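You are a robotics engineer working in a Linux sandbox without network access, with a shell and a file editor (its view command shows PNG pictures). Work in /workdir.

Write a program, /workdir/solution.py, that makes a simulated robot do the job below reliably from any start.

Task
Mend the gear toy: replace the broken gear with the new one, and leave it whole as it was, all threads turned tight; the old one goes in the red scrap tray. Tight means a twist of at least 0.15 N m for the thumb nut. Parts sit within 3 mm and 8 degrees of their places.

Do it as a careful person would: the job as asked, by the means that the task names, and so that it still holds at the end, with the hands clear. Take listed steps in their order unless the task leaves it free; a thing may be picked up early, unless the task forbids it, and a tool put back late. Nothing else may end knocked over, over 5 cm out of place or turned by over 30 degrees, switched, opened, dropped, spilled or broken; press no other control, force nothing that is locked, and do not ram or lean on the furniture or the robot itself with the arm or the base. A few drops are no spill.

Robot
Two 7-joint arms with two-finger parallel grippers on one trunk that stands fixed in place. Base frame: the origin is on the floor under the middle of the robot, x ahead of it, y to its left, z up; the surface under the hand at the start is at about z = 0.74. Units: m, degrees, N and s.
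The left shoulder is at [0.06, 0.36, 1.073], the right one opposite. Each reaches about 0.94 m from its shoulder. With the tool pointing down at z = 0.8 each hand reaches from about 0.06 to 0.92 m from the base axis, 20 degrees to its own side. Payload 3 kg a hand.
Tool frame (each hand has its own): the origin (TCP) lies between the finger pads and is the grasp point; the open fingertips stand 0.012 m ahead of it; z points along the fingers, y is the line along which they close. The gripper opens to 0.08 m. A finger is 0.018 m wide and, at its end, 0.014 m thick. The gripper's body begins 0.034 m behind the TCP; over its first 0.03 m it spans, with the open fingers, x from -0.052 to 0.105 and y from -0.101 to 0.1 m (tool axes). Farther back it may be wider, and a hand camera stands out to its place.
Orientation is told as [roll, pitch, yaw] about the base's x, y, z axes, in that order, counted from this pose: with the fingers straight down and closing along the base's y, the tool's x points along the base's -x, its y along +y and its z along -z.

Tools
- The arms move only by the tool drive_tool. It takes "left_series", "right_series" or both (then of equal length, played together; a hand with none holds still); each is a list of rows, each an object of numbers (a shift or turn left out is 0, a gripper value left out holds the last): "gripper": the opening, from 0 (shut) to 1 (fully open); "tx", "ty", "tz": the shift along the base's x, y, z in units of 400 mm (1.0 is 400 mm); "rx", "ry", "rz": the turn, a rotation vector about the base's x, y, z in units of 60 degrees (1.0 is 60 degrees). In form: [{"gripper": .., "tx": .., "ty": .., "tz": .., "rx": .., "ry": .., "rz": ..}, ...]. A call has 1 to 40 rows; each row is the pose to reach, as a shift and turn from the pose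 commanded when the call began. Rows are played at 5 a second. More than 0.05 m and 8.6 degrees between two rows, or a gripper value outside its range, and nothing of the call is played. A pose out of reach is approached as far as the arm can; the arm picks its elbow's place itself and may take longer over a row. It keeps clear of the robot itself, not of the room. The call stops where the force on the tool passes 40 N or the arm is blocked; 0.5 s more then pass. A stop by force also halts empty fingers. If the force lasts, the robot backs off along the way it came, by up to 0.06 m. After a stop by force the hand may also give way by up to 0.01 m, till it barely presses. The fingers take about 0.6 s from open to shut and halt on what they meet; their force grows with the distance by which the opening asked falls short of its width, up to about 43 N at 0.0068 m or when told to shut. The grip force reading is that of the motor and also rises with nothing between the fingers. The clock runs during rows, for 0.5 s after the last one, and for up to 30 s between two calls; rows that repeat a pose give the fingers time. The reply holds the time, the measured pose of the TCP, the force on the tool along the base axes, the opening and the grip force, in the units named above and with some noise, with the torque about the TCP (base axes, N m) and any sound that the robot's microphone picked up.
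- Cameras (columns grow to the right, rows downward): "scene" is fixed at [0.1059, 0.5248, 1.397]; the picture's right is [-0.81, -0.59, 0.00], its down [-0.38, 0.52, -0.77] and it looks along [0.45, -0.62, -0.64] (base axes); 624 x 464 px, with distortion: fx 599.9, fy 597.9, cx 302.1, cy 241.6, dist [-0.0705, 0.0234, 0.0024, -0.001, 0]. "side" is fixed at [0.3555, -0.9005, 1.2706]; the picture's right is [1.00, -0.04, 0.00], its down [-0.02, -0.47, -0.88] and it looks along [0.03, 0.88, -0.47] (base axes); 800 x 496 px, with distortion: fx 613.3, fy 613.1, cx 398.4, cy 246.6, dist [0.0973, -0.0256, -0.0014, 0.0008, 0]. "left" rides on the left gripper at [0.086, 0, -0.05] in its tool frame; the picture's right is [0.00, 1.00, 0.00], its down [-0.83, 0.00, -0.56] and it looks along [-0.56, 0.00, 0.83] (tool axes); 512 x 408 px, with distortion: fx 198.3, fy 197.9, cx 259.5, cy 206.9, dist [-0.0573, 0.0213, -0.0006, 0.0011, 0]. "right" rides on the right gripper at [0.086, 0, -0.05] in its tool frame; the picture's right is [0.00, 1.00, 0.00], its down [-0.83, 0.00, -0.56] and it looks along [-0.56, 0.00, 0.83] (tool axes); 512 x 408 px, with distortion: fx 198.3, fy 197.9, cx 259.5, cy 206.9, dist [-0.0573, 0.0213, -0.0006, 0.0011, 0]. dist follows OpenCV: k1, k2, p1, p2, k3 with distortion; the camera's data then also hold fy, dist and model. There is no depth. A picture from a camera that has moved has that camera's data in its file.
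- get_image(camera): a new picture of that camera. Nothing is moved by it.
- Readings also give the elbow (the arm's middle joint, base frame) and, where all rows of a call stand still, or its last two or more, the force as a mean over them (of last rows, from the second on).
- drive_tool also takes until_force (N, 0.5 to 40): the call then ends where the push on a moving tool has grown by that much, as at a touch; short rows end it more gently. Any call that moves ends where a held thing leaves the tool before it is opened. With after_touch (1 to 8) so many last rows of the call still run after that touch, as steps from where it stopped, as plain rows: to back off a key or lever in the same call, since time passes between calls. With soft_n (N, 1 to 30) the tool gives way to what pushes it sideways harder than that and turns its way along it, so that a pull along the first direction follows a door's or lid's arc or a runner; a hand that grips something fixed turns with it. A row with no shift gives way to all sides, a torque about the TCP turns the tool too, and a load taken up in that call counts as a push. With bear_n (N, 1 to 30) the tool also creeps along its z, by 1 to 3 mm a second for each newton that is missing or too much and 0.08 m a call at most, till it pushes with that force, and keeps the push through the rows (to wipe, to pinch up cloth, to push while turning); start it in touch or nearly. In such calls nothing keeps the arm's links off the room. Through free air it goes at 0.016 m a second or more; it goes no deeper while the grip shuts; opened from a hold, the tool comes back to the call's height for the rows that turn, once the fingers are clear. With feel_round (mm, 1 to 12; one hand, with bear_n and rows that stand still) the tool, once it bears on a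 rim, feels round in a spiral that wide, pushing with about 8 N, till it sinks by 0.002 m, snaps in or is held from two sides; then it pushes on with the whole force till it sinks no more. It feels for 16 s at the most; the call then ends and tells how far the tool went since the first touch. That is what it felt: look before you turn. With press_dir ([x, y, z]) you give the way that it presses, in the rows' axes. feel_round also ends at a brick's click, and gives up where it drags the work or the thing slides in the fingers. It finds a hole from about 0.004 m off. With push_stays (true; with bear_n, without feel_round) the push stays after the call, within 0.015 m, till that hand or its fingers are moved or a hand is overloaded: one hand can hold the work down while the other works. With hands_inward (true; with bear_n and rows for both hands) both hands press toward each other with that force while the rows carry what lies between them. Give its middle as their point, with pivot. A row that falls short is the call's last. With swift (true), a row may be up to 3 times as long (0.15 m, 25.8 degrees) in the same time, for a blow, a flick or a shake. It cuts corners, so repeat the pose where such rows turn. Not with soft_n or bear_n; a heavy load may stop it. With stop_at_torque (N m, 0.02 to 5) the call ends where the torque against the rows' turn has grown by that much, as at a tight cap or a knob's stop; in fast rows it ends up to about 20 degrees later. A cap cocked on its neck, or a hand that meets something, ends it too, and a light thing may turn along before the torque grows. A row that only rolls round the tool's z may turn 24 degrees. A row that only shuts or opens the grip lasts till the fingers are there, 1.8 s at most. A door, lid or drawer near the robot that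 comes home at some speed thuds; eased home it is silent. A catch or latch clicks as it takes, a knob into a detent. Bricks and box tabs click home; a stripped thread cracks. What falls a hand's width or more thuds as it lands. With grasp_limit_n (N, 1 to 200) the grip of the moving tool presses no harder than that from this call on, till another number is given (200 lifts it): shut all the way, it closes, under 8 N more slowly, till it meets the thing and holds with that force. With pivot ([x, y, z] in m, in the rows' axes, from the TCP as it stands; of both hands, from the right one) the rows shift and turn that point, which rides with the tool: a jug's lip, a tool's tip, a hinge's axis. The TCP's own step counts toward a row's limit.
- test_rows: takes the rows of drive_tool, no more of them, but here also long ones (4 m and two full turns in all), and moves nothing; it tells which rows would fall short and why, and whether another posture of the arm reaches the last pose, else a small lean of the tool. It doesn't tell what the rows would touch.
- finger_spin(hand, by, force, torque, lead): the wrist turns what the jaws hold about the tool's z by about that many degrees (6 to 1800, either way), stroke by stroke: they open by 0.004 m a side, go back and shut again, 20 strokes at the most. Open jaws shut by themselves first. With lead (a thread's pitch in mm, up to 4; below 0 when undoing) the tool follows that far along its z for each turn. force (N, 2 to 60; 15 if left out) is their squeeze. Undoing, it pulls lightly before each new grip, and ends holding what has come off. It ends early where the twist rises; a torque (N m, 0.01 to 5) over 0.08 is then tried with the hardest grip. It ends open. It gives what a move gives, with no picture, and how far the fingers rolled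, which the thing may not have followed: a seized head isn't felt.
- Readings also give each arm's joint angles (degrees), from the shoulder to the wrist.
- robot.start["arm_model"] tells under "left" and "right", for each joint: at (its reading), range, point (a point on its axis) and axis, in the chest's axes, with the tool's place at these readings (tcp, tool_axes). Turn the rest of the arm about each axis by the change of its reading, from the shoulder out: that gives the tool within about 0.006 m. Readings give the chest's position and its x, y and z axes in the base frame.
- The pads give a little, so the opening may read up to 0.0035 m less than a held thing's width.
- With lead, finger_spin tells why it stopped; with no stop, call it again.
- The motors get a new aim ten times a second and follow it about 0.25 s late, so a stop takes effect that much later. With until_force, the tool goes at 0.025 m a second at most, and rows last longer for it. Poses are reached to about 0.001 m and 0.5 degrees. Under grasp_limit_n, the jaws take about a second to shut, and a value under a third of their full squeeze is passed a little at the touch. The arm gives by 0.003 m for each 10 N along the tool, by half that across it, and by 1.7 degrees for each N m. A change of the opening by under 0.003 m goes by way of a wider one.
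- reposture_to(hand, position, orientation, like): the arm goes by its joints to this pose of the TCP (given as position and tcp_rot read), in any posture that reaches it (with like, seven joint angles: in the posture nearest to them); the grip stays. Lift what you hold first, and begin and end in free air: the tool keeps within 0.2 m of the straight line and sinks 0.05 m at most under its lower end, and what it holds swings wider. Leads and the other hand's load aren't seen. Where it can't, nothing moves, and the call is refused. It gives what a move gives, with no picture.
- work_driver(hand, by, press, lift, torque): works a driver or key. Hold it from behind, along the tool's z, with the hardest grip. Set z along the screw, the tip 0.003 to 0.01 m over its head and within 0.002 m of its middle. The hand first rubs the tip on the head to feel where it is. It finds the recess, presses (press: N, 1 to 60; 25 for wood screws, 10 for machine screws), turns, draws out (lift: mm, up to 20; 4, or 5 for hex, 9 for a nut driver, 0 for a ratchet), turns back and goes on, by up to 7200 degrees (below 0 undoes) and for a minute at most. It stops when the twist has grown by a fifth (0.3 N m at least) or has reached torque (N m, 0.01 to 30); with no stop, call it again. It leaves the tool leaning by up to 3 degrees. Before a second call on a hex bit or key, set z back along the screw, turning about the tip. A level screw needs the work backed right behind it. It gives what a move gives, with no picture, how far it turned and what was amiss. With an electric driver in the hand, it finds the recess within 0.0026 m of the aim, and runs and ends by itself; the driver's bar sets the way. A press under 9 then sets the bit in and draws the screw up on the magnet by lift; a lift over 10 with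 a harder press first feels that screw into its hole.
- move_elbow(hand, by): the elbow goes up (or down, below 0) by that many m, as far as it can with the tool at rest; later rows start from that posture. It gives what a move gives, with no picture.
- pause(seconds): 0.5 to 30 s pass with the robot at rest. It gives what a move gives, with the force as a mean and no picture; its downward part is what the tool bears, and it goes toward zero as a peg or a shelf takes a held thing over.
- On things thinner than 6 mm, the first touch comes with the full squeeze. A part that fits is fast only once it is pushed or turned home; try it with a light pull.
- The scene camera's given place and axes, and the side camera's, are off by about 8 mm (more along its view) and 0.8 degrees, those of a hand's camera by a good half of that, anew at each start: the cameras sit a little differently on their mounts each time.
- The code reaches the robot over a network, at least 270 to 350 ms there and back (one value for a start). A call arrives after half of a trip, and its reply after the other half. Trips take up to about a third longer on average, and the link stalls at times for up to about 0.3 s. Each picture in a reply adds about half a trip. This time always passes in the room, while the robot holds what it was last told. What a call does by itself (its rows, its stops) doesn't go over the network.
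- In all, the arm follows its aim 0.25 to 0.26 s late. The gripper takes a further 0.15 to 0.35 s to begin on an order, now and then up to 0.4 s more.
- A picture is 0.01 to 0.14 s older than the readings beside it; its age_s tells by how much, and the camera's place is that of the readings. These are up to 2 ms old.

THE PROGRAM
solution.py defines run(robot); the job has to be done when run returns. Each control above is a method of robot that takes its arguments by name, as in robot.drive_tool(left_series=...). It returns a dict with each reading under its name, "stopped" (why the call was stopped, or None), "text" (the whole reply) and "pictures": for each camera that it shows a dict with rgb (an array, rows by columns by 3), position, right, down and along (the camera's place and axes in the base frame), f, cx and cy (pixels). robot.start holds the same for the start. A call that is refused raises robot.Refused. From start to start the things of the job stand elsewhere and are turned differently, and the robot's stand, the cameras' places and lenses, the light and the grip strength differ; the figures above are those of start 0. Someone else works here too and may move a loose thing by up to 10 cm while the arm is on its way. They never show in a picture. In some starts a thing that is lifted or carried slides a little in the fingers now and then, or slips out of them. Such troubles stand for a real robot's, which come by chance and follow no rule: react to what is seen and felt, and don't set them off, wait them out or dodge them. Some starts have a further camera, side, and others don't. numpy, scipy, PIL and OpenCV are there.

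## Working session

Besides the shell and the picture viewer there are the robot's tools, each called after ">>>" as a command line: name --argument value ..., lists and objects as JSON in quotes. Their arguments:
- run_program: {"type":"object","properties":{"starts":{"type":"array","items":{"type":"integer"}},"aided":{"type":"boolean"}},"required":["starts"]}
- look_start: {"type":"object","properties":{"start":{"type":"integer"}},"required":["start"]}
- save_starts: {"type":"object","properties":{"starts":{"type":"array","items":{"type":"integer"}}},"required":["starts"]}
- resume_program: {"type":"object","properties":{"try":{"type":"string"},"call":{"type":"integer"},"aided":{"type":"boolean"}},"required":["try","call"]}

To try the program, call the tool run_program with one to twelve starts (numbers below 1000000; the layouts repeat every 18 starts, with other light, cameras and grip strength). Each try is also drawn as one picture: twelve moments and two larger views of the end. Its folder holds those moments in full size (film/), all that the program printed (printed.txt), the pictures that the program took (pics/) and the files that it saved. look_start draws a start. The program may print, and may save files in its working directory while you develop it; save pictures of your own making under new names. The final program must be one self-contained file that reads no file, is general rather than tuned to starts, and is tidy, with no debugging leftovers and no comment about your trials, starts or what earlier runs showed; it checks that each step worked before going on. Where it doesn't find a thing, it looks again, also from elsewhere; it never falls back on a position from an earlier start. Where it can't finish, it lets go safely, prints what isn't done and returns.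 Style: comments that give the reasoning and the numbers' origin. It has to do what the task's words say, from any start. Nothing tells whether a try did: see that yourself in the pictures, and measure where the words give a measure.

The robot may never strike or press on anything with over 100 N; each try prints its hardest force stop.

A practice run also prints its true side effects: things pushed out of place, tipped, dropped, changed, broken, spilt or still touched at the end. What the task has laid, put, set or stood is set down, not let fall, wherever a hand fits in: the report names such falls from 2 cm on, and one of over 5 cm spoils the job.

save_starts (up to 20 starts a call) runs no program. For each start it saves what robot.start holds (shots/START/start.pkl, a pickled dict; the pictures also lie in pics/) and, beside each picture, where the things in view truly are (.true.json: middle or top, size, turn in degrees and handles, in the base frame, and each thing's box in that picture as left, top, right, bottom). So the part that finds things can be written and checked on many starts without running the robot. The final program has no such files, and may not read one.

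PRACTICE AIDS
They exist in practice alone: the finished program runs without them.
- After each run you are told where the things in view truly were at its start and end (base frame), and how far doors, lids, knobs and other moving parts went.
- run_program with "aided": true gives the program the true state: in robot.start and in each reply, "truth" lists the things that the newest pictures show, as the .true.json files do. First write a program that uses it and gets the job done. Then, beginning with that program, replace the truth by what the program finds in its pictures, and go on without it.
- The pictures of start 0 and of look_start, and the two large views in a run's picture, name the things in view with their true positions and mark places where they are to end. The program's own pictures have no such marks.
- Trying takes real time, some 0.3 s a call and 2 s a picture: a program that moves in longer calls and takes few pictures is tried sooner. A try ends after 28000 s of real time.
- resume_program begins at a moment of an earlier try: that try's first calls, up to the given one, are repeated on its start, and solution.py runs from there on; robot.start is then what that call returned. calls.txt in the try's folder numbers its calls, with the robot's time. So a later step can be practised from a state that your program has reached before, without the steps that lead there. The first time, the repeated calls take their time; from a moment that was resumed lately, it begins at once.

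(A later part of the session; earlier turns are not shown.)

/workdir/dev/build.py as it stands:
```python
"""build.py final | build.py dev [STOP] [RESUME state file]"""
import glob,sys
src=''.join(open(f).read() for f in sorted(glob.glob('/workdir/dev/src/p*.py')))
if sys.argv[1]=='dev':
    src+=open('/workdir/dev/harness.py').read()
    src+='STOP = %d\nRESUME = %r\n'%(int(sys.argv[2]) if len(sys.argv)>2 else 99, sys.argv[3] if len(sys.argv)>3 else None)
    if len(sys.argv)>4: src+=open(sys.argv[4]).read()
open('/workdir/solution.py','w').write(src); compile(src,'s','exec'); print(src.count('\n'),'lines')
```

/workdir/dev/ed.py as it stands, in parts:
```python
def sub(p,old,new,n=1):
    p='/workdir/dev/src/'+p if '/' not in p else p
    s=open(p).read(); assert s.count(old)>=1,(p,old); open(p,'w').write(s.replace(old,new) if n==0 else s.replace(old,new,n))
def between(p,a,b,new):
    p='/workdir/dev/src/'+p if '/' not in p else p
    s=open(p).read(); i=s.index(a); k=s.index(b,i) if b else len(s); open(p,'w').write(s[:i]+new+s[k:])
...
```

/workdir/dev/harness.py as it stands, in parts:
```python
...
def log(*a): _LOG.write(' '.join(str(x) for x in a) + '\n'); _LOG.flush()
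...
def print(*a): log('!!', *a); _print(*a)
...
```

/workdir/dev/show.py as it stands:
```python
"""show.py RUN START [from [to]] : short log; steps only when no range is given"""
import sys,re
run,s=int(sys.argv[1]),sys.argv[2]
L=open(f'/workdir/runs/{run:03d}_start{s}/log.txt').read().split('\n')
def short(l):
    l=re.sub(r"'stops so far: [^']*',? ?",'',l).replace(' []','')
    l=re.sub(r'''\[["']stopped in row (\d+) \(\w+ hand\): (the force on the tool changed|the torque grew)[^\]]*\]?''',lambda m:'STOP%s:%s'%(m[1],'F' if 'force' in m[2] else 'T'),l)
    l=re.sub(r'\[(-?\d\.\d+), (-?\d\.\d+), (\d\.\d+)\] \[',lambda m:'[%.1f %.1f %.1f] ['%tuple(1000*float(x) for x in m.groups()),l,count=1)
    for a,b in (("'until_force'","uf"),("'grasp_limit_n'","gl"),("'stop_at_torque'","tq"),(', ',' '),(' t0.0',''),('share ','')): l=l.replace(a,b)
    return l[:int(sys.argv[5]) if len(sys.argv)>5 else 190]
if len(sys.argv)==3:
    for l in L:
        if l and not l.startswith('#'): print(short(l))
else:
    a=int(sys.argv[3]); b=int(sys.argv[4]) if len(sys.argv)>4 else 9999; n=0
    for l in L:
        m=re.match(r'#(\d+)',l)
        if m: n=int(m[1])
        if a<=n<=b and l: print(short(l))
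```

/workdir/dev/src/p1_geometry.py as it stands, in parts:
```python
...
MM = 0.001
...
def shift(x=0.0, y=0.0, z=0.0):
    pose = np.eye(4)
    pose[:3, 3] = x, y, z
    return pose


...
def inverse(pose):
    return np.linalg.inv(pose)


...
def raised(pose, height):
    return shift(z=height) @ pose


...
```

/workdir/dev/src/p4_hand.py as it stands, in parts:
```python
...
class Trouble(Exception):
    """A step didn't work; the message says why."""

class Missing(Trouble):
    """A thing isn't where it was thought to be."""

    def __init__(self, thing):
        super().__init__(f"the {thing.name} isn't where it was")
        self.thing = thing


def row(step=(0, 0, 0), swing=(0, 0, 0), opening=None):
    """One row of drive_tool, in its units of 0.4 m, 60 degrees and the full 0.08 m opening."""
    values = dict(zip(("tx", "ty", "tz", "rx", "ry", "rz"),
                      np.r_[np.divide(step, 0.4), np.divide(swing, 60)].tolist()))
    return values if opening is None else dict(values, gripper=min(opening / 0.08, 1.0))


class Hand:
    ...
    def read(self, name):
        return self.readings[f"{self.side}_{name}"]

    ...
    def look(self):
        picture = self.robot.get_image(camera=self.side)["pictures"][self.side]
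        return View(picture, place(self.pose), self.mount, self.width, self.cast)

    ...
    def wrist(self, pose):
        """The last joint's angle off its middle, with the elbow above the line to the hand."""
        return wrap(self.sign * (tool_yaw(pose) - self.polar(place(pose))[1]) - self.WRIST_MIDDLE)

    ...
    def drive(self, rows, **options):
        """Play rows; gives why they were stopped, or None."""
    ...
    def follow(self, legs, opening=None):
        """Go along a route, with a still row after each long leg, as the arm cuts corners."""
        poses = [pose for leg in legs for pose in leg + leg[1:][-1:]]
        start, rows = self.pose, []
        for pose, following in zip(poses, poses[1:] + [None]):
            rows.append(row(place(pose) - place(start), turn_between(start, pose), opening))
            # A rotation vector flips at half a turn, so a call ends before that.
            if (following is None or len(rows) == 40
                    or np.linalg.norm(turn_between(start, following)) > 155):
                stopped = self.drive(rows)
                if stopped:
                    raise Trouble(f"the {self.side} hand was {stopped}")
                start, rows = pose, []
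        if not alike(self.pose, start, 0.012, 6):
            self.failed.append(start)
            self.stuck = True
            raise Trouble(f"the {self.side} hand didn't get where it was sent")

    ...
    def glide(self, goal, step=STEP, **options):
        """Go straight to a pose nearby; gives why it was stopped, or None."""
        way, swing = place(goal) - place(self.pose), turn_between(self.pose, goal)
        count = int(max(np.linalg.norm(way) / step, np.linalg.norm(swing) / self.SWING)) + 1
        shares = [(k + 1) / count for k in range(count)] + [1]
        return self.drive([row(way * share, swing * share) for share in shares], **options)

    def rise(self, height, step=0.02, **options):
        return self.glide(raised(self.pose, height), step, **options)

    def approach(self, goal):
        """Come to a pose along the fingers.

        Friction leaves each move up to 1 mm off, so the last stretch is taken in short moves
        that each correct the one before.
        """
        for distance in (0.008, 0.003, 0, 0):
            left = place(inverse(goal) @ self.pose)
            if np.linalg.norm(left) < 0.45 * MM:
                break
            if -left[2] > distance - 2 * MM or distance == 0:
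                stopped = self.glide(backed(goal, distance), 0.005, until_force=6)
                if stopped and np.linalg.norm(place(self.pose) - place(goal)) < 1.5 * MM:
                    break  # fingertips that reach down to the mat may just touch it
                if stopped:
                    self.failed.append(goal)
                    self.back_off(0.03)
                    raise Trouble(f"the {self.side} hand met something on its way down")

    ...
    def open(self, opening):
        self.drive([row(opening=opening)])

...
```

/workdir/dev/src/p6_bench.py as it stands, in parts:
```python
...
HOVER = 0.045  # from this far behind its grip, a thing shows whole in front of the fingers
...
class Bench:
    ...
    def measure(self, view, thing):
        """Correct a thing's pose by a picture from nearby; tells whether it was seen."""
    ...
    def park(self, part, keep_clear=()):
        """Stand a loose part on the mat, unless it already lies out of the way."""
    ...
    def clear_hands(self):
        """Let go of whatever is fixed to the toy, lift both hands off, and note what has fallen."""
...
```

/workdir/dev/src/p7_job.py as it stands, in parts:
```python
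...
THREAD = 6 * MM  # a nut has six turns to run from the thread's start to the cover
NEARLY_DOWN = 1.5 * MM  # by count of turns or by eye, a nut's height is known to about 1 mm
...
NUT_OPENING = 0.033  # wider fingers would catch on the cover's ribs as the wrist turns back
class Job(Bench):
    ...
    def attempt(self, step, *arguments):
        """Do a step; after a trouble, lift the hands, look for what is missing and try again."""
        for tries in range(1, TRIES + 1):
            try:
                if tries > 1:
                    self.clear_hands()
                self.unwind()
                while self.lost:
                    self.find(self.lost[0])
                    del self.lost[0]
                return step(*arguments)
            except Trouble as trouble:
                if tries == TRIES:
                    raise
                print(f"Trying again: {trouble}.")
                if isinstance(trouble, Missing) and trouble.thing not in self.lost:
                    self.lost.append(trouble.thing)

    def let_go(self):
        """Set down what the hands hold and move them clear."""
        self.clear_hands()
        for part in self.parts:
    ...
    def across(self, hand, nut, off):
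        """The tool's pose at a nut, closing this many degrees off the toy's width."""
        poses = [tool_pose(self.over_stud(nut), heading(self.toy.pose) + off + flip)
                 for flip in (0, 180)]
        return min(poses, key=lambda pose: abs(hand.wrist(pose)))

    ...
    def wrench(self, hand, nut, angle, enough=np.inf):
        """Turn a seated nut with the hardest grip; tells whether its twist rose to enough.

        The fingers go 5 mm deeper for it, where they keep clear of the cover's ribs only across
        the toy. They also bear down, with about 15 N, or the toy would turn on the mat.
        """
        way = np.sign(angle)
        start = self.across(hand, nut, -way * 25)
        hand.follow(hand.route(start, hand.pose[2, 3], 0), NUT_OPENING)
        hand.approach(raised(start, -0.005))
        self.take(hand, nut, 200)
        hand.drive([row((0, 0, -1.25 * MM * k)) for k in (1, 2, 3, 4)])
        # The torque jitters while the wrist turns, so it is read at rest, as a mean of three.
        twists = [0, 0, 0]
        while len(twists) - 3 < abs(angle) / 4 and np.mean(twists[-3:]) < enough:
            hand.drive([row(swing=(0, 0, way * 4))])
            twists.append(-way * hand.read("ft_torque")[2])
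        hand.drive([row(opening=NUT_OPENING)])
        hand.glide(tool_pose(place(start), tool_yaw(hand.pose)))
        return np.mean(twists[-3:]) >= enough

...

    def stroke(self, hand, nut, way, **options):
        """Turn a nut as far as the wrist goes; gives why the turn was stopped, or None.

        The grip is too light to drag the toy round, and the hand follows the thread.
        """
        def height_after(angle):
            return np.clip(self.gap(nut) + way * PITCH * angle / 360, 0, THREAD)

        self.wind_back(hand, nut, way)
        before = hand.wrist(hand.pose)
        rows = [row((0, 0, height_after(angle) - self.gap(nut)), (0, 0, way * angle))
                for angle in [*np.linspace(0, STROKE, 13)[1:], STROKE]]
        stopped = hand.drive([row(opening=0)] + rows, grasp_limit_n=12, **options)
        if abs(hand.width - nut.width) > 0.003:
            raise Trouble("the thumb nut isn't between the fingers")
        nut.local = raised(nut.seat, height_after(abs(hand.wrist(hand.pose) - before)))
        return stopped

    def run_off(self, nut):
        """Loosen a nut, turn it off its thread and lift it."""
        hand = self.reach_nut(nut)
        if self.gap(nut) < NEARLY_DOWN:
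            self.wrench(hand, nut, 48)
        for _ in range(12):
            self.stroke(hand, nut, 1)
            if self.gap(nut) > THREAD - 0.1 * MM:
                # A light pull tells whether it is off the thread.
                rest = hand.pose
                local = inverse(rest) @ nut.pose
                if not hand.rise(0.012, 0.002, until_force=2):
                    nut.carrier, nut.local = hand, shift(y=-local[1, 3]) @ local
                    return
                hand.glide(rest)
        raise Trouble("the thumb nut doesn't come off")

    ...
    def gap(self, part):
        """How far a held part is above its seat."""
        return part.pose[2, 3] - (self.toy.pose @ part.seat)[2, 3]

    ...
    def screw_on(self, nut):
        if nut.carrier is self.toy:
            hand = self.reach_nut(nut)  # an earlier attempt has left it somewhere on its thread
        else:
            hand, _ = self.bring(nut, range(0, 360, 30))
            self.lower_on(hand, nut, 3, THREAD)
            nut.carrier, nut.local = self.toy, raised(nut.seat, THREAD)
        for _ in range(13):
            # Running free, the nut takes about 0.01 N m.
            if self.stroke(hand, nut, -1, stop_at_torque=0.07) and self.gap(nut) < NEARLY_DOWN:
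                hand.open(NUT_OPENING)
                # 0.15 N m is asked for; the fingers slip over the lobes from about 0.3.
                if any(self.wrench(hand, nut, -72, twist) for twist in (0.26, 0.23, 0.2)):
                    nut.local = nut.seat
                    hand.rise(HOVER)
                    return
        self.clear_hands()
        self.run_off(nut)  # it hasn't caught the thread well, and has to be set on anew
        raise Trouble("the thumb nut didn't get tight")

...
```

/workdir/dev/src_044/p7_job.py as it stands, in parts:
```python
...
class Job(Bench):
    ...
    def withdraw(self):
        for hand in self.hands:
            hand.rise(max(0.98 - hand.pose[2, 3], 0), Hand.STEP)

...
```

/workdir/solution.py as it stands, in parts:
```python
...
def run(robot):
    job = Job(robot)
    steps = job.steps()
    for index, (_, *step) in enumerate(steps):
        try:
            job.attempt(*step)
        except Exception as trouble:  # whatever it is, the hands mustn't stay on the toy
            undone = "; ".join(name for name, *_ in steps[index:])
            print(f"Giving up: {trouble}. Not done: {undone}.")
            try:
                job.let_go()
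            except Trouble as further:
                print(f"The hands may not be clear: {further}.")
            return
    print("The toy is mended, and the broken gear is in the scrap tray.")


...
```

```bash
cd /workdir && cat dev/src/p6_bench.py | sed -n 300,560p; cat dev/src/p5_room.py
```

```text
            return
        # Each hand sweeps 0.15 m round its TCP; the rest is for the forearms.
        for direction in other.sign * np.arange(-30, 56, 5):
            point = other.point_at(0.42, direction, max(other.pose[2, 3], 0.93))
            if np.linalg.norm(way - point[:2], axis=1).min() > 0.42 and (
                    other.sign * (point[1] - goal[1, 3]) > 0.25):
                break
        wrist = np.clip(other.wrist(other.pose), -Hand.WRIST_ROOM, Hand.WRIST_ROOM)
        other.follow(other.route(tool_pose(point, other.yaw_at(point, wrist)), point[2], 1))

    def travel(self, hand, goal, opening=None, beside=False):
        """Take the lowest way to a pose that leaves 15 mm of room all round; with a part, slowly.

        With beside, the other hand stays, and this one turns before it sets out.
        """
        if not beside:
            self.make_room(hand, goal)
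        points = hand_skin(round(max(hand.width, opening or 0) / MM))
        part = self.held_by(hand)
        if part:
            points = np.vstack([points, carried(part.local, part.skin)])
        obstacles = self.obstacles()
        lowest = max(hand.pose[2, 3], goal[2, 3])
        ways = []
        for height, turn_at in itertools.product(np.arange(lowest, max(lowest, 0.93) + MM, 0.012),
                                                 (0,) if beside else (0.5, 0, 1)):
            poses = sum(hand.route(goal, height, turn_at, fineness=3)[1:-1], [])
            swept = np.vstack([carried(pose, points) for pose in poses] or [[0, 0, 1]])
            room = min(clearance(obstacles, swept, 0.015), swept[:, 2].min() - MAT)
            beyond = any(np.isinf(hand.strain(pose)) for pose in poses[::3])
            ways.append((room - 0.01 * beyond, height, turn_at))
            if ways[-1][0] == 0.015:
                break
        _, height, turn_at = likeliest(ways)
        hand.follow(hand.route(goal, height, turn_at, 0.025 if part else Hand.STEP), opening)

    def come_to(self, hand, thing, pose, opening=None):
        """Bring a hand to a pose in a thing's frame, and see that the thing has stayed."""
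        for _ in range(3):
            goal = thing.pose @ pose
            if np.isinf(hand.strain(goal)):
                raise Trouble(f"the {thing.name} is out of the {hand.side} hand's reach")
            self.travel(hand, goal, opening)
            view = hand.look()
            if self.held_by(hand):
                self.check_hold(hand, view)
            if not self.measure(view, thing):
                break
            if apart(goal, thing.pose @ pose) < 0.012:
                return view
            if thing in self.parts:
                raise Trouble(f"the {thing.name} has been moved")  # it may need another grip
        raise Missing(thing)

    # Choosing grips and places

    def awkwardness(self, hand, pose, opening, obstacles):
        """How hard a pose is to come to and how tight; infinite if it can't be taken."""
        strain = max(hand.strain(pose), hand.strain(backed(pose, HOVER)))
        if np.isinf(strain):
            return strain
        points = carried(pose, hand_skin(round(opening / MM)))
        room, below = clearance(obstacles, points, 0.02), self.table.below(points)
        if below > 3 * MM:
            return np.inf
        clash = max(0.004 - room, 2 * (below - MM), 0)
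        return strain + ((0.02 - room) / 0.006) ** 2 + (clash / MM) ** 2

    def effort(self, hand, start, goal):
        """A small cost for the way between two poses, to choose among equals."""
        return apart(start, goal) + abs(hand.wrist(start) - hand.wrist(goal)) / 600

    def best_grip(self, part, targets=()):
        """The hand, and its pose in the part's frame, that best suit the part and a target."""
        obstacles = self.obstacles(but=part)
        choices = []
        for (grip, width), hand in itertools.product(part.grips(), self.hands):
            start = part.pose @ grip
            cost = (self.awkwardness(hand, start, width + SLACK, obstacles)
                    + self.effort(hand, hand.pose, start))
            if cost > cheapest(choices)[0]:
                continue
            cost += abs(tool_lean(grip)) / 20 + ((grip[2, 3] - part.grip) / 0.004) ** 2
            # A grip that doesn't suit the target means setting the part down once more.
            again = 15 * bool(targets) + tilt(part.stance(grip)) / 2
            if targets and part.held_upright(grip):
                again = min(again, self.best_target(hand, part, grip, targets, obstacles)[0])
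            choices.append((cost + again, hand, grip, width))
        if np.isinf(cheapest(choices)[0]):
            raise Trouble(f"no hand can take the {part.name}")
        _, hand, grip, part.width = cheapest(choices)
        return hand, grip

    def best_target(self, hand, part, grip, targets, obstacles):
        """Of poses that are all right for a part, the easiest with this grip, with its cost.

        The camera sees most of the toy when it looks along it.
        """
        return cheapest((self.awkwardness(hand, target @ grip, part.opening, obstacles)
                         + (inverse(self.toy.pose) @ target @ grip)[0, 1] ** 2
                         + self.effort(hand, part.pose @ grip, target @ grip), target)
                        for target in targets)

    def parking(self, hand, part, grip, keep_clear=()):
        """The nearest pose on the mat with room to set a part down and take it up again."""
        obstacles = self.obstacles(but=part, more=keep_clear)
        room = self.table.room(obstacles.data[obstacles.data[:, 2] < MAT + 0.07])
        spots = CELLS[::5, ::5][room[::5, ::5] > 0.015]
        outline = part.skin[np.unique(np.round(part.skin[:, :2] / 0.006), axis=0,
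                                      return_index=True)[1]]
        stance = part.stance(grip)
        regrip = part.grip_pose(min(part.grip_turns,
                                    key=lambda yaw: abs(wrap(yaw - tool_yaw(grip)))))
        options = []
        for angle in range(-180, 180, 15):
            yaw = tool_yaw(part.pose @ grip) - tool_yaw(grip) + angle
            gaps = room[cells_of(spots[:, None] + carried(turn(z=yaw), outline)[:, :2])].min(1)
            costs = (10 * np.linalg.norm(spots - place(part.pose)[:2], axis=1) + abs(angle) / 200
                     + (np.maximum(0.035 - gaps, 0) / 0.008) ** 2
                     + (np.maximum(self.table.front + 0.1 - spots[:, 0], 0) / 0.05) ** 2)
            if part is self.crank:
                # Turned as it sits on the toy, it can be put back with the grip that took it off.
                costs += abs(wrap(yaw - heading(self.toy.pose @ part.seat))) / 25
            options += [(cost, yaw, *spot) for cost, spot in zip(costs[gaps > 0.008],
                                                                 spots[gaps > 0.008])]
        best = np.inf, None
        for cost, yaw, x, y in sorted(options):
            if cost > best[0]:
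                break
            pose = level((x, y, MAT), yaw)
            cost += self.effort(hand, part.pose @ grip, pose @ stance @ grip)
            if part is self.crank:
                cost += min(self.awkwardness(either, pose @ TIPPED_GRIP, part.opening, obstacles)
                            for either in self.hands)
            for tool in (pose @ stance @ grip, pose @ regrip):
                if cost + hand.strain(tool) >= best[0]:
                    break
                cost += self.awkwardness(hand, tool, part.opening, obstacles)
            else:
                best = cheapest([best, (cost, pose @ stance)])
        return best

    # Handling

    def take(self, hand, part, force=CARRY_FORCE, grip=FINGERS_DOWN):
        """Shut the fingers on a part, which they centre; gives its pose in the tool frame."""
        hand.shut(force)
        if abs(hand.width - part.width) > 0.0045:
            hand.open(part.opening)
            hand.back_off(HOVER)
            raise Missing(part)
        local = inverse(hand.pose) @ part.pose
        return shift(y=-(local @ grip)[1, 3]) @ local

    def reach_for(self, hand, part, grip, force=CARRY_FORCE):
        """Go to a part, look at it, or at the toy that it sits in, and grip it."""
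        seen = self.toy if part.carrier is self.toy else part
        self.come_to(hand, seen, inverse(seen.pose) @ part.pose @ backed(grip, HOVER), part.opening)
        hand.approach(part.pose @ grip)
        return self.take(hand, part, force, grip)

    def lift(self, hand, part, grip):
        """Take a loose part and lift it straight off; if it drags the toy along, put it back."""
        local = self.reach_for(hand, part, grip)
        start, before = hand.pose, (part.carrier, part.local)
        part.carrier, part.local = hand, local
        # A part that only rubs on its shafts comes on, as the hand gives way at each stop.
        for _ in range(4):
            if not hand.glide(raised(start, part.entry + 0.006), 0.005, until_force=3):
                return
        hand.glide(start, 0.005, until_force=8)
        part.carrier, part.local = before
        raise Trouble(f"the {part.name} didn't come up")

    def pick_up(self, part, targets=()):
        """Get a loose part into a hand, if possible one that can take it to one of the targets."""
        if not isinstance(part.carrier, Hand):
            hand, grip = self.best_grip(part, targets)
            self.lift(hand, part, grip)
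        return part.carrier

    def pick_up_for(self, part, targets):
        """Get a part upright into a hand; gives the hand and the target that it can reach best."""
        for _ in range(3):
            hand = self.pick_up(part, targets)
            grip = inverse(part.local)
            cost, target = self.best_target(hand, part, grip, targets, self.obstacles())
            if np.isfinite(cost) and part.held_upright(grip):
                return hand, target
            self.park(part)
        raise Trouble(f"no grip takes the {part.name} where it has to go")

    def set_down(self, hand, part, pose, carrier=None):
        """Lower a part from over a pose until it stands, let go, and see that it stays upright."""
        goal = pose @ inverse(part.local)
        hand.glide(raised(goal, 0.005), 0.005, until_force=3)
        touched = hand.push_down(0.02, 2)
        if not touched or hand.pose[2, 3] > goal[2, 3] + 0.008:
            hand.rise(0.03)
            self.table.rule_out(pose)
            raise Trouble(f"the {part.name} found no footing")
        floor = carried(pose, part.skin)[:, 2].min() if tilt(pose) > 1 else pose[2, 3]
        yaw = tool_yaw(hand.pose) - tool_yaw(inverse(part.local))
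        part.put(level((*place(part.pose)[:2], floor), yaw), carrier)
        hand.open(part.opening)
        hand.back_off(HOVER)
        if not self.measure(hand.look(), part):
            raise Missing(part)

    def park(self, part, keep_clear=()):
        """Stand a loose part on the mat, unless it already lies out of the way."""
        if part.carrier is None:
            obstacles = self.obstacles(but=part, more=keep_clear)
            if clearance(obstacles, carried(part.pose, part.skin), 0.02) > 0.008:
                return
        hand = self.pick_up(part)
        cost, pose = self.parking(hand, part, inverse(part.local), keep_clear)
        if np.isinf(cost):
            raise self.no_room(part)
        self.travel(hand, raised(pose @ inverse(part.local), 0.02))
        self.check_hold(hand, hand.look())
        self.set_down(hand, part, pose)

    def no_room(self, part):
        """Map the mat anew, as a shadow or a glare may have passed for a thing on it."""
        self.table = Table(sum(self.overviews(), []), self.toy.pose, self.in_the_way())
        return Trouble(f"there was no room for the {part.name}")

    def clear_hands(self):
        """Let go of whatever is fixed to the toy, lift both hands off, and note what has fallen."""
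        for hand in self.hands:
            if self.held_by(hand):
                hand.drive([row()] * 4)  # empty fingers take this long to shut
                self.lost += filter(None, [self.dropped(hand)])
            elif hand.squeezing:
                hand.open(hand.width + 0.008)
            if hand.pose[2, 3] < MAT + 0.12:
                hand.rise(MAT + 0.13 - hand.pose[2, 3])

    def withdraw(self):
        """Lift both hands well above everything on the mat."""
        for hand in self.hands:
            hand.rise(max(0.98 - hand.pose[2, 3], 0), Hand.STEP)

    def unwind(self):
        """Give the arms their first posture back if one of them has got into a bad one."""
        if any(hand.wound_up for hand in self.hands):
            self.withdraw()
            for hand in sorted(self.hands, key=lambda hand: hand.wound_up):
                hand.go_home()
# ---------------------------------------------------------------------------
# What stands where, and how much room a hand has among it.
# ---------------------------------------------------------------------------

TABLE = 0.74  # from the task
MAT = TABLE + 9 * MM  # the repair mat's top, found by touch
PAD = 6 * MM  # the middles of the finger pads lie this far ahead of the TCP
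SLACK = 16 * MM  # how much wider than a part the fingers open for it


def skin(solids, spacing):
    """Points about this far apart all over the solids."""
    points = []
    for solid in solids:
        for a, b, c in solid[ConvexHull(solid).simplices]:
            count = int(max(np.linalg.norm([b - a, c - b, a - c], axis=1)) / spacing) + 1
            i, j = np.tril_indices(count + 1)
            points.append(a + np.outer(i / count, b - a) + np.outer(j / count, c - b))
    points = np.vstack(points)
    return points[np.unique(np.round(points / spacing), axis=0, return_index=True)[1]]


# The gripper's body as the task gives it, with 3 mm to spare, and the wrist above it.
BODY_SKIN = skin([block([-55, 108], [-101, 101], [-64, -31]), rod(55, -200, -64)], 9 * MM)


@functools.lru_cache(maxsize=None)
def hand_skin(opening_mm):
    return np.vstack([BODY_SKIN, skin(finger_solids(opening_mm * MM), 5 * MM)])


def clearance(obstacles, points, enough):
    """How near the points come to the obstacles, counted up to what is enough."""
    return float(min(obstacles.query(points, distance_upper_bound=enough)[0].min(), enough))


class Thing:
    """Something that lies by itself or rides on a carrier: the toy, the tray or a hand."""

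    def __init__(self, name, shape, period):
        self.name, self.shape = name, shape
        self.period = period  # it looks the same when turned by this much; 0 if it is round
        # How far a fit may move it, in mm and degrees: on a level surface, and freely.
        self.sliding = (30, 30, 0, 0, 0, 30 if period else 0)
        self.tumbling = (30, 30, 30, 30, 30, 30 if period else 0)
        self.carrier, self.local = None, None
        self.skin = skin(solids_of(shape), 4 * MM)

    @property
    def pose(self):
        return self.carrier.pose @ self.local if self.carrier else self.local

    def shape_at(self, pose):
        """Its shape with the layers in the order in which they hide each other from above."""
        return self.shape[::-1 if tilt(pose) > 100 else 1]

    def put(self, pose, carrier=None):
        self.carrier, self.local = carrier, inverse(carrier.pose) @ pose if carrier else pose


class Part(Thing):
    """A part of the toy.

    seat: its pose in the toy. entry: how far above that it first meets a shaft, stud or pin.
    grip: the TCP's height over its underside when it is held upright.
    """

    def __init__(self, name, shape, period, seat, entry=0, grip=30, round_grip=True):
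        super().__init__(name, shape, period)
        self.seat, self.entry, self.grip = seat, entry * MM, grip * MM
        self.grip_turns = range(0, 360, 15 if round_grip else 180)
        self.lean_limit = 10  # degrees between its axis and the fingers that fit it
        self.width = np.ptp(self.between(self.grip_pose(0))[:, 1])  # in the grip last chosen

    @property
    def opening(self):
        return self.width + SLACK

    def grip_pose(self, yaw, lean=0):
        """The tool's pose in the part's frame."""
        return tool_pose((0, 0, self.grip), yaw, lean)

    def held_upright(self, grip):
        """Whether a grip is near enough to an upright one to fit the part with it."""
        return abs(tool_lean(grip)) < self.lean_limit and apart(grip, np.eye(4)) < 0.005

    def between(self, grip):
        """The points of the part that shutting fingers would meet, in the tool frame."""
        points = carried(inverse(grip), self.skin)
        x, _, z = points.T
        return points[(np.abs(x) < 0.0105 + 0.3 * np.maximum(-z - 0.004, 0)) & (z < 0.0125)]

    def grips(self):
        """The ways to hold it, as the tool's pose in its frame and the width held.

        A part that lies tipped can also be held with the closing line level and square to its
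        axis, wherever the pads meet it first, and then be swung upright about that line.
        """
        for grip in map(self.grip_pose, self.grip_turns):
            yield grip, np.ptp(self.between(grip)[:, 1])
        if tilt(self.pose) < 10:
            return
        yaw = np.degrees(np.arctan2(self.pose[2, 1], self.pose[2, 0]))
        for side, lean, height in itertools.product((-1, 1), range(-45, 26, 7),
                                                    np.arange(0.004, self.skin[:, 2].max(), 0.002)):
            grip = backed(tool_pose((0, 0, height), yaw + 90 + 90 * side,
                                    lean + side * tilt(self.pose)), PAD)
            x, y, z = self.between(grip).T
            met = y[np.hypot(x, z - PAD) < 0.005]
            if len(met) and np.ptp(y) < min(np.ptp(met) + 0.002, 0.06) and z.min() > -0.03:
                yield grip @ shift(y=(y.min() + y.max()) / 2), np.ptp(y)

    def stance(self, grip):
        """Its pose on a floor at height 0, as nearly upright as the hand lets a grip set it."""
        lean = tool_lean(grip)
        for angle in np.arange(0, abs(lean) + 2, 2) * np.sign(lean):
            pose = turn(*angle * grip[:3, 1])
            pose = raised(pose, -carried(pose, self.skin)[:, 2].min() * bool(angle))
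            if abs(lean - angle) < 60 and carried(pose @ grip, hand_skin(20))[:, 2].min() > -MM:
                break
        return pose


class Table:
    """The mat and the things round it that are no part of the job, as seen from above."""

    def __init__(self, views, toy, hidden):
        mat = from_above(views, "mat", MAT, hidden)
        wood = from_above(views, "wood", TABLE, hidden)
        seen = np.isfinite(mat) & np.isfinite(wood)
        bare = cv2.morphologyEx(np.uint8(seen & (mat > 0.5)), cv2.MORPH_OPEN, np.ones((5, 5)))
        # The floor may have the same hue; the mat is the patch that surrounds the toy.
        labels = cv2.connectedComponents(bare, connectivity=4)[1]
        nearby = labels[(labels > 0) & cells_near(toy, 0.15)]
        if len(nearby) * CELL ** 2 < 0.005:
            raise Trouble("the repair mat isn't in sight")
        bare = np.uint8(labels == np.bincount(nearby).argmax())
        self.mat = cv2.fillConvexPoly(np.zeros_like(bare), cv2.convexHull(cv2.findNonZero(bare)), 1)
        self.front = CELLS[self.mat > 0, 0].min()  # what falls near it may roll off the table
        # Loose things are looked for on the mat and as far off it as they may be moved.
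        off_mat = distances_to(self.mat)
        self.area = off_mat < 0.1
        self.heights = np.where(off_mat < 0.004, MAT, TABLE)
        # Parts are set down 10 mm or more from the mat's edge and from whatever else is on it.
        free = cv2.morphologyEx(bare | (self.mat & ~seen), cv2.MORPH_CLOSE, np.ones((5, 5)))
        self.free = distances_to(1 - free) > 0.01
        # What hides the table beyond the mat may be as tall as the leaflet, 0.27 m.
        beyond = CELLS[..., 0] > CELLS[self.mat > 0, 0].mean()
        other = np.uint8(seen & beyond & (wood < 0.15) & (mat < 0.3) & (off_mat > 0.008))
        other = cv2.morphologyEx(other, cv2.MORPH_OPEN, np.ones((9, 9)))
        rim = (other > cv2.erode(other, np.ones((3, 3)))) & (off_mat < 0.2)
        self.others = np.array([(x, y, z) for x, y in CELLS[rim][::2]
                                for z in np.arange(TABLE, TABLE + 0.27, 0.008)]).reshape(-1, 3)

    def room(self, obstacles):
        """For each cell, how far it is from the obstacles; below 0 where the mat isn't free."""
        taken = np.zeros(CELLS.shape[:2], bool)
        taken[cells_of(obstacles)] = True
        return np.where(self.free, distances_to(taken), -1)

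    def below(self, points):
        """How far the lowest of the points is below the mat or the table."""
        return float((self.heights[cells_of(points)] - points[:, 2]).max())

    def rule_out(self, pose):
        self.free &= ~cells_near(pose, 0.02)
```

```bash
cd /workdir && cat dev/x_309.py; ls runs | tail -20; cat dev/s.sh; cat dev/harness.py | head -80
```

```text
def _show(job, tag):
    job.hands[1].look()
    log('   TRUTH', tag, [(t['name'], t['centre'], t['yaw'], t['tilt']) for t in _TR[0] if t['name'] in ('gear toy base', 'thumb nut')][:2])
def _pull(job, hand):
    rest = hand.pose
    hand.drive([row((0, 0, 1.5 * MM * min(k, 6))) for k in range(1, 10)])
    _show(job, 'pulled')
    if hand.read('mean force')[2] > -1: return True
    hand.glide(rest, 0.003)
def HOOK(job, index):
    if index == 4:
        hand = job.hands[1]; nut = job.nuts[0]
        hand.drive([row()]); hand.squeezing = False
        job.toy.put(level((0.4626, -0.1762, MAT), -97.8))
        nut.local = raised(nut.seat, THREAD)
        hand.approach(job.across(hand, nut, -25))
        job.stroke(hand, nut, 1, stop_at_torque=0.07); _show(job, 'stroke')
        if _pull(job, hand): return True
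        job.stroke(hand, nut, 1, stop_at_torque=0.07); _show(job, 'stroke')
        job.stroke(hand, nut, -1, stop_at_torque=0.07); _show(job, 'stroke back')
        for k in range(2):
            job.stroke(hand, nut, 1, stop_at_torque=0.07); _show(job, 'stroke')
        _pull(job, hand)
        return True
048_start215
049_start119
050_start119
051_start300
051_start301
051_start302
051_start303
051_start304
051_start305
051_start306
051_start307
051_start308
051_start309
051_start310
051_start311
052_start301
052_start309
053_start309
054_start309
055_start309
#!/bin/bash
# s.sh RUN START FROM TO
python3 /workdir/dev/show.py $1 $2 $3 $4 ${5:-200} | sed 's/ j \[[^]]*\]//; s/ *$//; s/the right hand was stopped in //; s/the left hand was stopped in //; s/; the commanded pose.*//'


# ======================= development harness (not in the final file) =======================
import resource, pickle, time, os, traceback
_LOG = open('log.txt', 'w'); _REC = []; _N = [0]; _TR = [None]; _JOB = [None]
def log(*a): _LOG.write(' '.join(str(x) for x in a) + '\n'); _LOG.flush()
def _p(T): return '(%.1f %.1f %.1f y%.1f t%.1f)' % (*(place(T) * 1000), heading(T), tilt(T))
_NAMES = {'toy': 'gear toy base', 'scrap tray': 'red scrap tray', 'cover': 'gear cover'}
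def _truth(name, near):
    c = [t for t in (_TR[0] or []) if t['name'] == _NAMES.get(name, name) and 'centre' in t]
    if not c: return ''
    t = min(c, key=lambda t: np.linalg.norm(np.array(t['centre'][:2]) - near[:2]))
    return 'TRUE %s y%s t%s z%s' % (t['centre'][:2], t['yaw'], t['tilt'], t['foot_top_z'])
class _Robot:
    def __init__(s, r): s.r = r; s.start = r.start; s.Refused = r.Refused
    def __getattr__(s, name):
        def call(**kw):
            rep = getattr(s.r, name)(**kw); _N[0] += 1
            if name == 'get_image':
                _TR[0] = rep.get('truth'); log('#%d pic%d %s' % (_N[0], len(_REC), kw['camera']))
            elif name == 'reposture_to': log('#%d' % _N[0], 'reposture', kw['hand'], rep[kw['hand'] + '_position'])
            elif name == 'drive_tool':
                n = 'left' if 'left_series' in kw else 'right'; rows = kw[n + '_series']
                o = {k: v for k, v in kw.items() if 'series' not in k and k != 'press_dir'}
                extra = [l[:230] for l in rep['text'].split('\n') if l and not l.startswith(('stops so far', 'left_', 'right_', 'chest', 'clock', 'left joints', 'right joints'))]
                log('#%d %.0fs %s x%d' % (_N[0], rep['clock'], n[0], len(rows)), rep[n + '_position'], rep[n + '_tcp_rot'], 'w', rep[n + '_grip_width'], 'F', rep.get(n + '_mean force', rep[n + '_force']), 'Tz', rep[n + '_ft_torque'][2],
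                    'j', [round(rep[n + '_joint angles'][k]) for k in (0, 1, 2, 3, 6)] + [round(rep[n + '_elbow'][2] * 100)], o or '', extra or '')
            return rep
        return call
_look = Hand.look
def _look2(s):
    pic = s.robot.get_image(camera=s.side)['pictures'][s.side]; v = View(pic, place(s.pose), s.mount, s.width, s.cast); v.index = len(_REC)
    rec = dict(pic={k: x for k, x in pic.items() if k != 'rgb'}, jpg=cv2.imencode('.png', np.asarray(pic['rgb']))[1], tcp=place(s.pose), mount=s.mount, opening=s.width, cast=s.cast, side=s.side, truth=_TR[0], call=_N[0],
               belief={(t.name, i): (t.pose, getattr(t.carrier, 'name', getattr(t.carrier, 'side', None))) for i, t in enumerate(_JOB[0].things())})
    _REC.append(1)
    with open('views.pkl', 'ab') as f: pickle.dump(rec, f)
    return v
Hand.look = _look2
_fit = fit; _LAST = [None]
def fit(*a, **k):
    r = _fit(*a, **k); _LAST[0] = r; return r
def _wrap(cls, name, after):
    f = getattr(cls, name)
    def g(s, *a, **k):
        pre = after(s, a, None, None); r = f(s, *a, **k); after(s, a, r, pre if pre is not None else 0); return r
    setattr(cls, name, g)
def _m(s, a, r, pre):
    t = a[1]
    if pre is None: _SH.clear(); return t.pose
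    d = inverse(pre) @ t.pose
    log('   measure', t.name, r, ' '.join('%.2f' % x for x in _SH), _p(t.pose), 'change', _p(d), _truth(t.name, place(t.pose)))
_SH = []; _settle = settle
def settle(*a):
    r = _settle(*a); _SH.append(r[0]); return r
_wrap(Bench, 'measure', _m); _wrap(Bench, 'refine', _m)
def _h(s, a, r, pre):
    t = s.held_by(a[0])
    if pre is None: _SH.clear(); return t.local
    log('   hold', t.name, 'share %.2f' % max(_SH), 'in tool', np.round(place(t.local) * 1000, 1), 'was', np.round(place(pre) * 1000, 1), 'turned', np.round(turn_between(pre, t.local), 1), _p(t.pose), _truth(t.name, place(t.pose)))
_wrap(Bench, 'check_hold', _h)
def _r(s, a, r, pre):
    if pre is not None: log('   recognise', a[1].name, r, _p(a[1].pose) + _truth(a[1].name, place(a[1].pose)) if r else '')
_wrap(Bench, 'recognise', _r)
def _c(s, a, r, pre):
    if pre is not None:
        k = inverse(NOMINAL_MOUNT) @ a[0].mount
        log('   mount', np.round(np.r_[place(k) / MM, turn_between(np.eye(4), k)], 2), _p(s.toy.pose), _truth('toy', place(s.toy.pose)))
_wrap(Bench, 'calibrate', _c)
def _l(s, a, r, pre):
    if pre is None: _SH.clear(); return 1
    log('   lie', a[1].name, ' '.join('%.2f' % x for x in _SH[-7:]), '-> %.2f' % r[0], _p(r[1]), 'near', _p(a[2]), _truth(a[1].name, place(a[2])))
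_wrap(Bench, 'lie_of', _l)
def _g(s, a, r, pre):
    if pre is not None: log('   grip', a[0].name, r[0].side, 'lean part %.0f world %.0f h %.0f w %.0f resid %.0f' % (tool_lean(r[1]), tool_lean(a[0].pose @ r[1]), 1000 * carried(r[1], (0, 0, PAD))[2], a[0].width * 1000, tilt(a[0].stance(r[1]))), 'awk %.1f' % s.awkwardness(r[0], a[0].pose @ r[1], a[0].opening, s.obstacles(but=a[0])))
_wrap(Bench, 'best_grip', _g)
_print = print
def print(*a): log('!!', *a); _print(*a)
def run(robot):
    R = _Robot(robot); first = 0
    global RESUME
```

```bash
cd /workdir && ls runs/055_start309; cut -c1-220 runs/055_start309/printed.txt | head -60
```

```text
calls.txt
film
film.png
log.txt
pics
printed.txt
solution.py
start.pkl
views.pkl
DONE 516.2 real 102 cpu 1 mem 107
```

```bash
cd /workdir && sed 's/ j \[[^]]*\]//' runs/055_start309/log.txt | cut -c1-260 | head -70; sed -n 80,120p dev/harness.py
```

```text
resume /workdir/runs/052_start309/state04.pkl 459.6 ['stopped', 'text', 'clock', 'left_position', 'left_tcp_rot', 'left_force', 'left_ft_torque', 'left_grip_width', 'left_grip_force', 'left_joint angles', 'left_elbow', 'right_position', 'right_tcp_rot', 'right
#142 461s r x1 [0.4755, -0.0938, 0.8614] [0.3, 0.2, 57.1] w 0.0332 F [0.11, 0.07, 0.29] Tz 0.03  
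#143 464s r x9 [0.4742, -0.0918, 0.8241] [0.2, -0.3, 57.2] w 0.0332 F [-0.1, 0.4, -0.7] Tz 0.0 {'until_force': 6} 
#144 465s r x3 [0.4734, -0.0941, 0.8183] [-0.3, -0.2, 57.2] w 0.0332 F [0.4, -0.3, -0.3] Tz 0.02 {'until_force': 6} 
#145 467s r x2 [0.4747, -0.0926, 0.8148] [-0.2, 0.3, 57.2] w 0.0332 F [-0.4, -0.1, -0.2] Tz 0.01 {'until_force': 6} 
#146 468s r x2 [0.4734, -0.0928, 0.8157] [0.3, 0.2, 57.2] w 0.0332 F [0.4, 0.0, 0.5] Tz 0.01 {'until_force': 6} 
#147 471s r x8 [0.4733, -0.0924, 0.8165] [0.3, 0.1, -63.7] w 0.0332 F [-0.1, 0.2, 0.6] Tz 0.02  
#148 473s r x14 [0.4735, -0.0918, 0.8159] [0.1, 0.1, -62.9] w 0.0258 F [-3.7, 3.0, 4.4] Tz -0.02 {'grasp_limit_n': 12, 'stop_at_torque': 0.07} ['stopped in row 3 (right hand): the torque grew by the amount asked; the commanded pose is now the measured one']
#149 pic0 right
   TRUTH stroke [('gear toy base', [0.463, -0.176, 0.777], -98.0, 0), ('thumb nut', [0.474, -0.093, 0.807], 23.0, 0)]
#150 476s r x9 [0.4737, -0.0918, 0.8249] [0.3, 0.0, -62.8] w 0.0258 F [0.17, -0.75, -3.13] Tz -0.03  
#151 pic1 right
   TRUTH pulled [('gear toy base', [0.463, -0.175, 0.782], -98.0, 3), ('thumb nut', [0.474, -0.093, 0.816], 23.0, 3)]
#152 479s r x5 [0.4733, -0.0907, 0.8169] [0.1, 0.1, -62.7] w 0.0258 F [0.7, 2.8, -0.2] Tz 0.0  
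#153 481s r x3 [0.4743, -0.0917, 0.8149] [-0.1, 0.0, -63.3] w 0.0326 F [0.9, -0.1, 1.0] Tz 0.01  
#154 482s r x2 [0.4728, -0.0931, 0.8149] [0.0, 0.0, -62.8] w 0.0326 F [-0.1, -0.3, 0.0] Tz -0.01 {'until_force': 6} 
#155 484s r x2 [0.4736, -0.0924, 0.8146] [-0.1, 0.0, -63.3] w 0.0326 F [0.7, -0.6, 1.0] Tz 0.02 {'until_force': 6} 
#156 488s r x14 [0.4736, -0.093, 0.8167] [0.1, 0.3, -141.2] w 0.0256 F [0.2, 0.3, -0.2] Tz 0.03 {'grasp_limit_n': 12, 'stop_at_torque': 0.07} 
#157 pic2 right
   TRUTH stroke [('gear toy base', [0.462, -0.176, 0.777], -98.0, 0), ('thumb nut', [0.473, -0.093, 0.808], -55.0, 0)]
#158 491s r x3 [0.4739, -0.0929, 0.8148] [0.1, 0.3, -141.2] w 0.0338 F [0.8, 0.0, 0.0] Tz 0.0  
#159 495s r x14 [0.4746, -0.0935, 0.8139] [0.2, 0.0, -63.4] w 0.0255 F [1.5, -1.3, 0.2] Tz 0.01 {'grasp_limit_n': 12, 'stop_at_torque': 0.07} 
#160 pic3 right
   TRUTH stroke back [('gear toy base', [0.463, -0.177, 0.777], -98.0, 0), ('thumb nut', [0.475, -0.094, 0.806], 23.0, 0)]
#161 498s r x3 [0.4738, -0.0936, 0.8156] [0.2, 0.0, -63.4] w 0.0325 F [0.5, 0.1, 0.2] Tz 0.01  
#162 503s r x14 [0.4743, -0.0936, 0.8164] [0.1, 0.4, -141.0] w 0.0255 F [-3.7, 0.6, 2.0] Tz 0.01 {'grasp_limit_n': 12, 'stop_at_torque': 0.07} 
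#163 pic4 right
   TRUTH stroke [('gear toy base', [0.463, -0.176, 0.777], -98.0, 0), ('thumb nut', [0.474, -0.093, 0.807], -55.0, 0)]
#164 508s r x15 [0.4731, -0.0935, 0.8157] [0.1, 0.2, -63.7] w 0.0336 F [0.6, 0.4, 0.0] Tz 0.05  
#165 513s r x14 [0.4735, -0.0935, 0.816] [0.2, 0.4, -141.6] w 0.0254 F [-0.1, 1.0, 0.5] Tz 0.01 {'grasp_limit_n': 12, 'stop_at_torque': 0.07} 
#166 pic5 right
   TRUTH stroke [('gear toy base', [0.462, -0.176, 0.777], -98.0, 0), ('thumb nut', [0.474, -0.094, 0.808], -135.0, 0)]
#167 516s r x9 [0.4737, -0.0936, 0.8243] [0.2, 0.4, -141.7] w 0.0254 F [0.17, -0.06, -0.1] Tz -0.02  
#168 pic6 right
   TRUTH pulled [('gear toy base', [0.462, -0.176, 0.777], -98.0, 0), ('thumb nut', [0.474, -0.094, 0.816], -135.0, 0)]
!! DONE 516.2 real 102 cpu 1 mem 107
    global RESUME
    if 'arm_model' in robot.start and robot.start['clock'] < 0.1: RESUME = None
    if RESUME:
        RESUME = min(RESUME.split(','), key=lambda f: abs(pickle.load(open(f, 'rb'))[1]['readings']['clock'] - robot.start.get('clock', 0)))
        log('resume', RESUME, robot.start.get('clock'), list(robot.start))
        first, job, N = pickle.load(open(RESUME, 'rb')); _N[0] = N
        pickle.dump(pickle.load(open(os.path.join(os.path.dirname(RESUME), 'start.pkl'), 'rb')), open('start.pkl', 'wb'))
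        R.start = pickle.load(open(os.path.join(os.path.dirname(RESUME), 'start.pkl'), 'rb'))
    else:
        pickle.dump({k: v for k, v in robot.start.items()}, open('start.pkl', 'wb'))
    fresh = Job(R); _JOB[0] = fresh
    if RESUME: _restore(fresh, job)
    job = fresh; steps = job.steps(); t0 = time.time()
    try:
        for index, (name, *step) in enumerate(steps):
            if index < first: continue
            if index >= STOP: break
            if 'HOOK' in globals() and HOOK(job, index): break
            log('==', index, name, 'call', _N[0], 'real %.0f cpu %.0f' % (time.time() - t0, time.process_time()))
            pickle.dump((index, _state(job), _N[0]), open('state%02d.pkl' % index, 'wb'))
            try: job.attempt(*step)
            except Trouble as e:
                print('GAVE UP at', index, name, e); return
        print('DONE', job.hands[0].readings['clock'], 'real %.0f cpu %.0f mem %d' % (time.time() - t0, time.process_time(), resource.getrusage(0).ru_maxrss / 1000))
    except Exception:
        print(traceback.format_exc()[-900:])
def _all(j): return [j.toy, j.tray] + j.parts
def _state(j):
    every = _all(j) + j.hands
    return dict(things=[({k: v for k, v in vars(t).items() if k not in ('carrier', 'shape', 'skin')}, every.index(t.carrier) if t.carrier else None) for t in _all(j)],
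                mounts=[h.mount for h in j.hands], casts=[h.cast for h in j.hands], readings={k: v for k, v in j.hands[0].readings.items() if k not in ('pictures', 'arm_model')}, table=j.table and vars(j.table))
def _restore(j, st):
    every = _all(j) + j.hands
    for t, (d, c) in zip(_all(j), st['things']):
        t.local = d['local']; t.carrier = None if c is None else every[c]
        if 'seat' in d: t.seat = d['seat']
    for h, m in zip(j.hands, st['mounts']): h.mount = m
    for h, c in zip(j.hands, st.get('casts', [None, None])): h.cast = c
    j.hands[0].readings.update(st['readings'])
    if st['table']:
        j.table = Table.__new__(Table); vars(j.table).update(st['table']); j.table.heights = np.where(distances_to(j.table.mat) < 0.004, MAT, TABLE)
```

```bash
cd /workdir && cp -r dev/src dev/src_055 && cat > /tmp/e1.py <<'EOF'
exec(open('/workdir/dev/ed.py').read())
sub(H, '''class Missing(Trouble):
''', '''class Bump(Trouble):
    """A hand or its load has met something that shouldn't be there."""


class Missing(Trouble):
''')
sub(H, 'raise Trouble(f"the {self.side} hand was {stopped}")', 'raise Bump(f"the {self.side} hand was {stopped}")')
sub(H, 'raise Trouble(f"the {self.side} hand met something on its way down")', 'raise Bump(f"the {self.side} hand met something on its way down")')
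sub(B, 'raise Trouble(f"the {part.name} found no footing")', 'raise Bump(f"the {part.name} found no footing")')
sub(J, '''                if isinstance(trouble, Missing) and trouble.thing not in self.lost:
                    self.lost.append(trouble.thing)
''', '''                if isinstance(trouble, Missing) and trouble.thing not in self.lost:
                    self.lost.append(trouble.thing)
                # What a hand runs into is most likely the toy, which may have shifted.
                if isinstance(trouble, Bump) and self.toy not in self.lost:
                    self.lost.insert(0, self.toy)
''')
sub(J, '''        self.clear_hands()
        for part in self.parts:
            if isinstance(part.carrier, Hand):
                self.park(part)
        self.withdraw()
''', '''        self.lost.clear()
        try:
            self.clear_hands()
            for part in filter(None, map(self.held_by, self.hands)):
                self.attempt(self.park, part)
        finally:
            self.withdraw()
''')
sub(J, '''        way = np.sign(angle)
        start = self.across(hand, nut, -way * 25)
''', '''        way = np.sign(angle)
        start = self.across(hand, nut, -way * 25)
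        if hand.squeezing:
            hand.open(NUT_OPENING)
''')
sub(J, '''    def stroke(self, hand, nut, way, **options):
        """Turn a nut as far as the wrist goes; gives why the turn was stopped, or None.

        The grip is too light to drag the toy round, and the hand follows the thread.
        """
''', '''    def stroke(self, hand, nut, way):
        """Turn a nut lightly as far as the wrist goes; tells whether it got stiff on the way.

        Running free it takes about 0.01 N m. The stop at 0.07 keeps the toy from being dragged.
        """
''')
sub(J, "stopped = hand.drive([row(opening=0)] + rows, grasp_limit_n=12, **options)", "stopped = hand.drive([row(opening=0)] + rows, grasp_limit_n=12, stop_at_torque=0.07)")
sub(J, '''        nut.local = raised(nut.seat, height_after(abs(hand.wrist(hand.pose) - before)))
        return stopped
''', '''        nut.local = raised(nut.seat, height_after(abs(hand.wrist(hand.pose) - before)))
        return bool(stopped)

    def lift_nut(self, hand, nut):
        """Lift a nut 9 mm, clear of its stud; tells whether it is off, and else lowers it again.

        One that is still on takes the toy's end along, which weighs 3 N.
        """
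        rest, local = hand.pose, inverse(hand.pose) @ nut.pose
        hand.drive([row((0, 0, 1.5 * MM * min(k, 6))) for k in range(1, 10)])
        if hand.read("mean force")[2] < -1.3:
            hand.glide(rest, 0.003)
            return False
        nut.carrier, nut.local = hand, shift(y=-local[1, 3]) @ local
        hand.rise(HOVER)
        self.measure(hand.look(), self.toy)
        return True
''')
between(J, '''        if self.gap(nut) < NEARLY_DOWN:
            self.wrench(hand, nut, 48)
''', '''        raise Trouble("the thumb nut doesn't come off")''', '''        stiff = True
        for _ in range(14):
            if stiff and self.gap(nut) < NEARLY_DOWN:
                self.wrench(hand, nut, 48)
            stiff = self.stroke(hand, nut, 1)
            # It may also get stiff at the very end of its thread; a lift frees it there.
            high = NEARLY_DOWN if stiff else THREAD - 0.1 * MM
            if self.gap(nut) > high and self.lift_nut(hand, nut):
                return
''')
sub(J, '''            # Running free, the nut takes about 0.01 N m.
            if self.stroke(hand, nut, -1, stop_at_torque=0.07) and self.gap(nut) < NEARLY_DOWN:
                hand.open(NUT_OPENING)
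''', '''            if self.stroke(hand, nut, -1) and self.gap(nut) < NEARLY_DOWN:
''')
EOF
python3 /tmp/e1.py; cat dev/ed.py; grep -n "def run_off" -A 18 dev/src/p7_job.py
```

```text
def sub(p,old,new,n=1):
    p='/workdir/dev/src/'+p if '/' not in p else p
    s=open(p).read(); assert s.count(old)>=1,(p,old); open(p,'w').write(s.replace(old,new) if n==0 else s.replace(old,new,n))
def between(p,a,b,new):
    p='/workdir/dev/src/'+p if '/' not in p else p
    s=open(p).read(); i=s.index(a); k=s.index(b,i) if b else len(s); open(p,'w').write(s[:i]+new+s[k:])
G,S,V,H,R,B,J='p1_geometry.py','p2_shapes.py','p3_vision.py','p4_hand.py','p5_room.py','p6_bench.py','p7_job.py'
215:    def run_off(self, nut):
216-        """Loosen a nut, turn it off its thread and lift it."""
217-        hand = self.reach_nut(nut)
218-        stiff = True
219-        for _ in range(14):
220-            if stiff and self.gap(nut) < NEARLY_DOWN:
221-                self.wrench(hand, nut, 48)
222-            stiff = self.stroke(hand, nut, 1)
223-            # It may also get stiff at the very end of its thread; a lift frees it there.
224-            high = NEARLY_DOWN if stiff else THREAD - 0.1 * MM
225-            if self.gap(nut) > high and self.lift_nut(hand, nut):
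226-                return
227-        raise Trouble("the thumb nut doesn't come off")
228-
229-    def unscrew(self, nut):
230-        if nut.carrier is self.toy:
231-            self.run_off(nut)
232-        self.park(nut)
233-
```

```bash
cd /workdir && cat > /tmp/mf.py <<'EOF'
import re,glob,numpy as np
# mean force at rest in free air: calls "x4" without options (clear_hands) or glides high up
vals={}
for f in sorted(glob.glob('runs/04[4-9]*/log.txt')+glob.glob('runs/052*/log.txt')):
    v=[]
    for l in open(f):
        m=re.match(r'#\d+ \d+s ([lr]) x(\d+) \[([^\]]*)\] \[[^\]]*\] w \S+ F \[([^\]]*)\]',l)
        if m and '{' not in l:
            z=float(m[3].split(',')[2]); F=m[4].split(',')
            if z>0.85 and any(len(x.strip().split('.')[1])>1 for x in F): v.append(float(F[2]))
    if v: vals[f]=v
a=np.concatenate(list(vals.values())); print(len(vals),len(a),a.mean(),a.std(),np.percentile(a,[0,1,50,99,100]))
EOF
python3 /tmp/mf.py
```

```text
4 7 -0.08857142857142856 0.08492493684401056 [-0.24   -0.234  -0.1     0.0188  0.02  ]
```

```bash
cd /workdir && python3 - <<'EOF'
exec(open('/workdir/dev/ed.py').read())
sub(J, "            except Trouble as further:", "            except Exception as further:")
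EOF
python3 dev/build.py dev && grep -c HOOK solution.py && python3 -m pyflakes solution.py 2>/dev/null | head -5
```

```text
2082 lines
1
```

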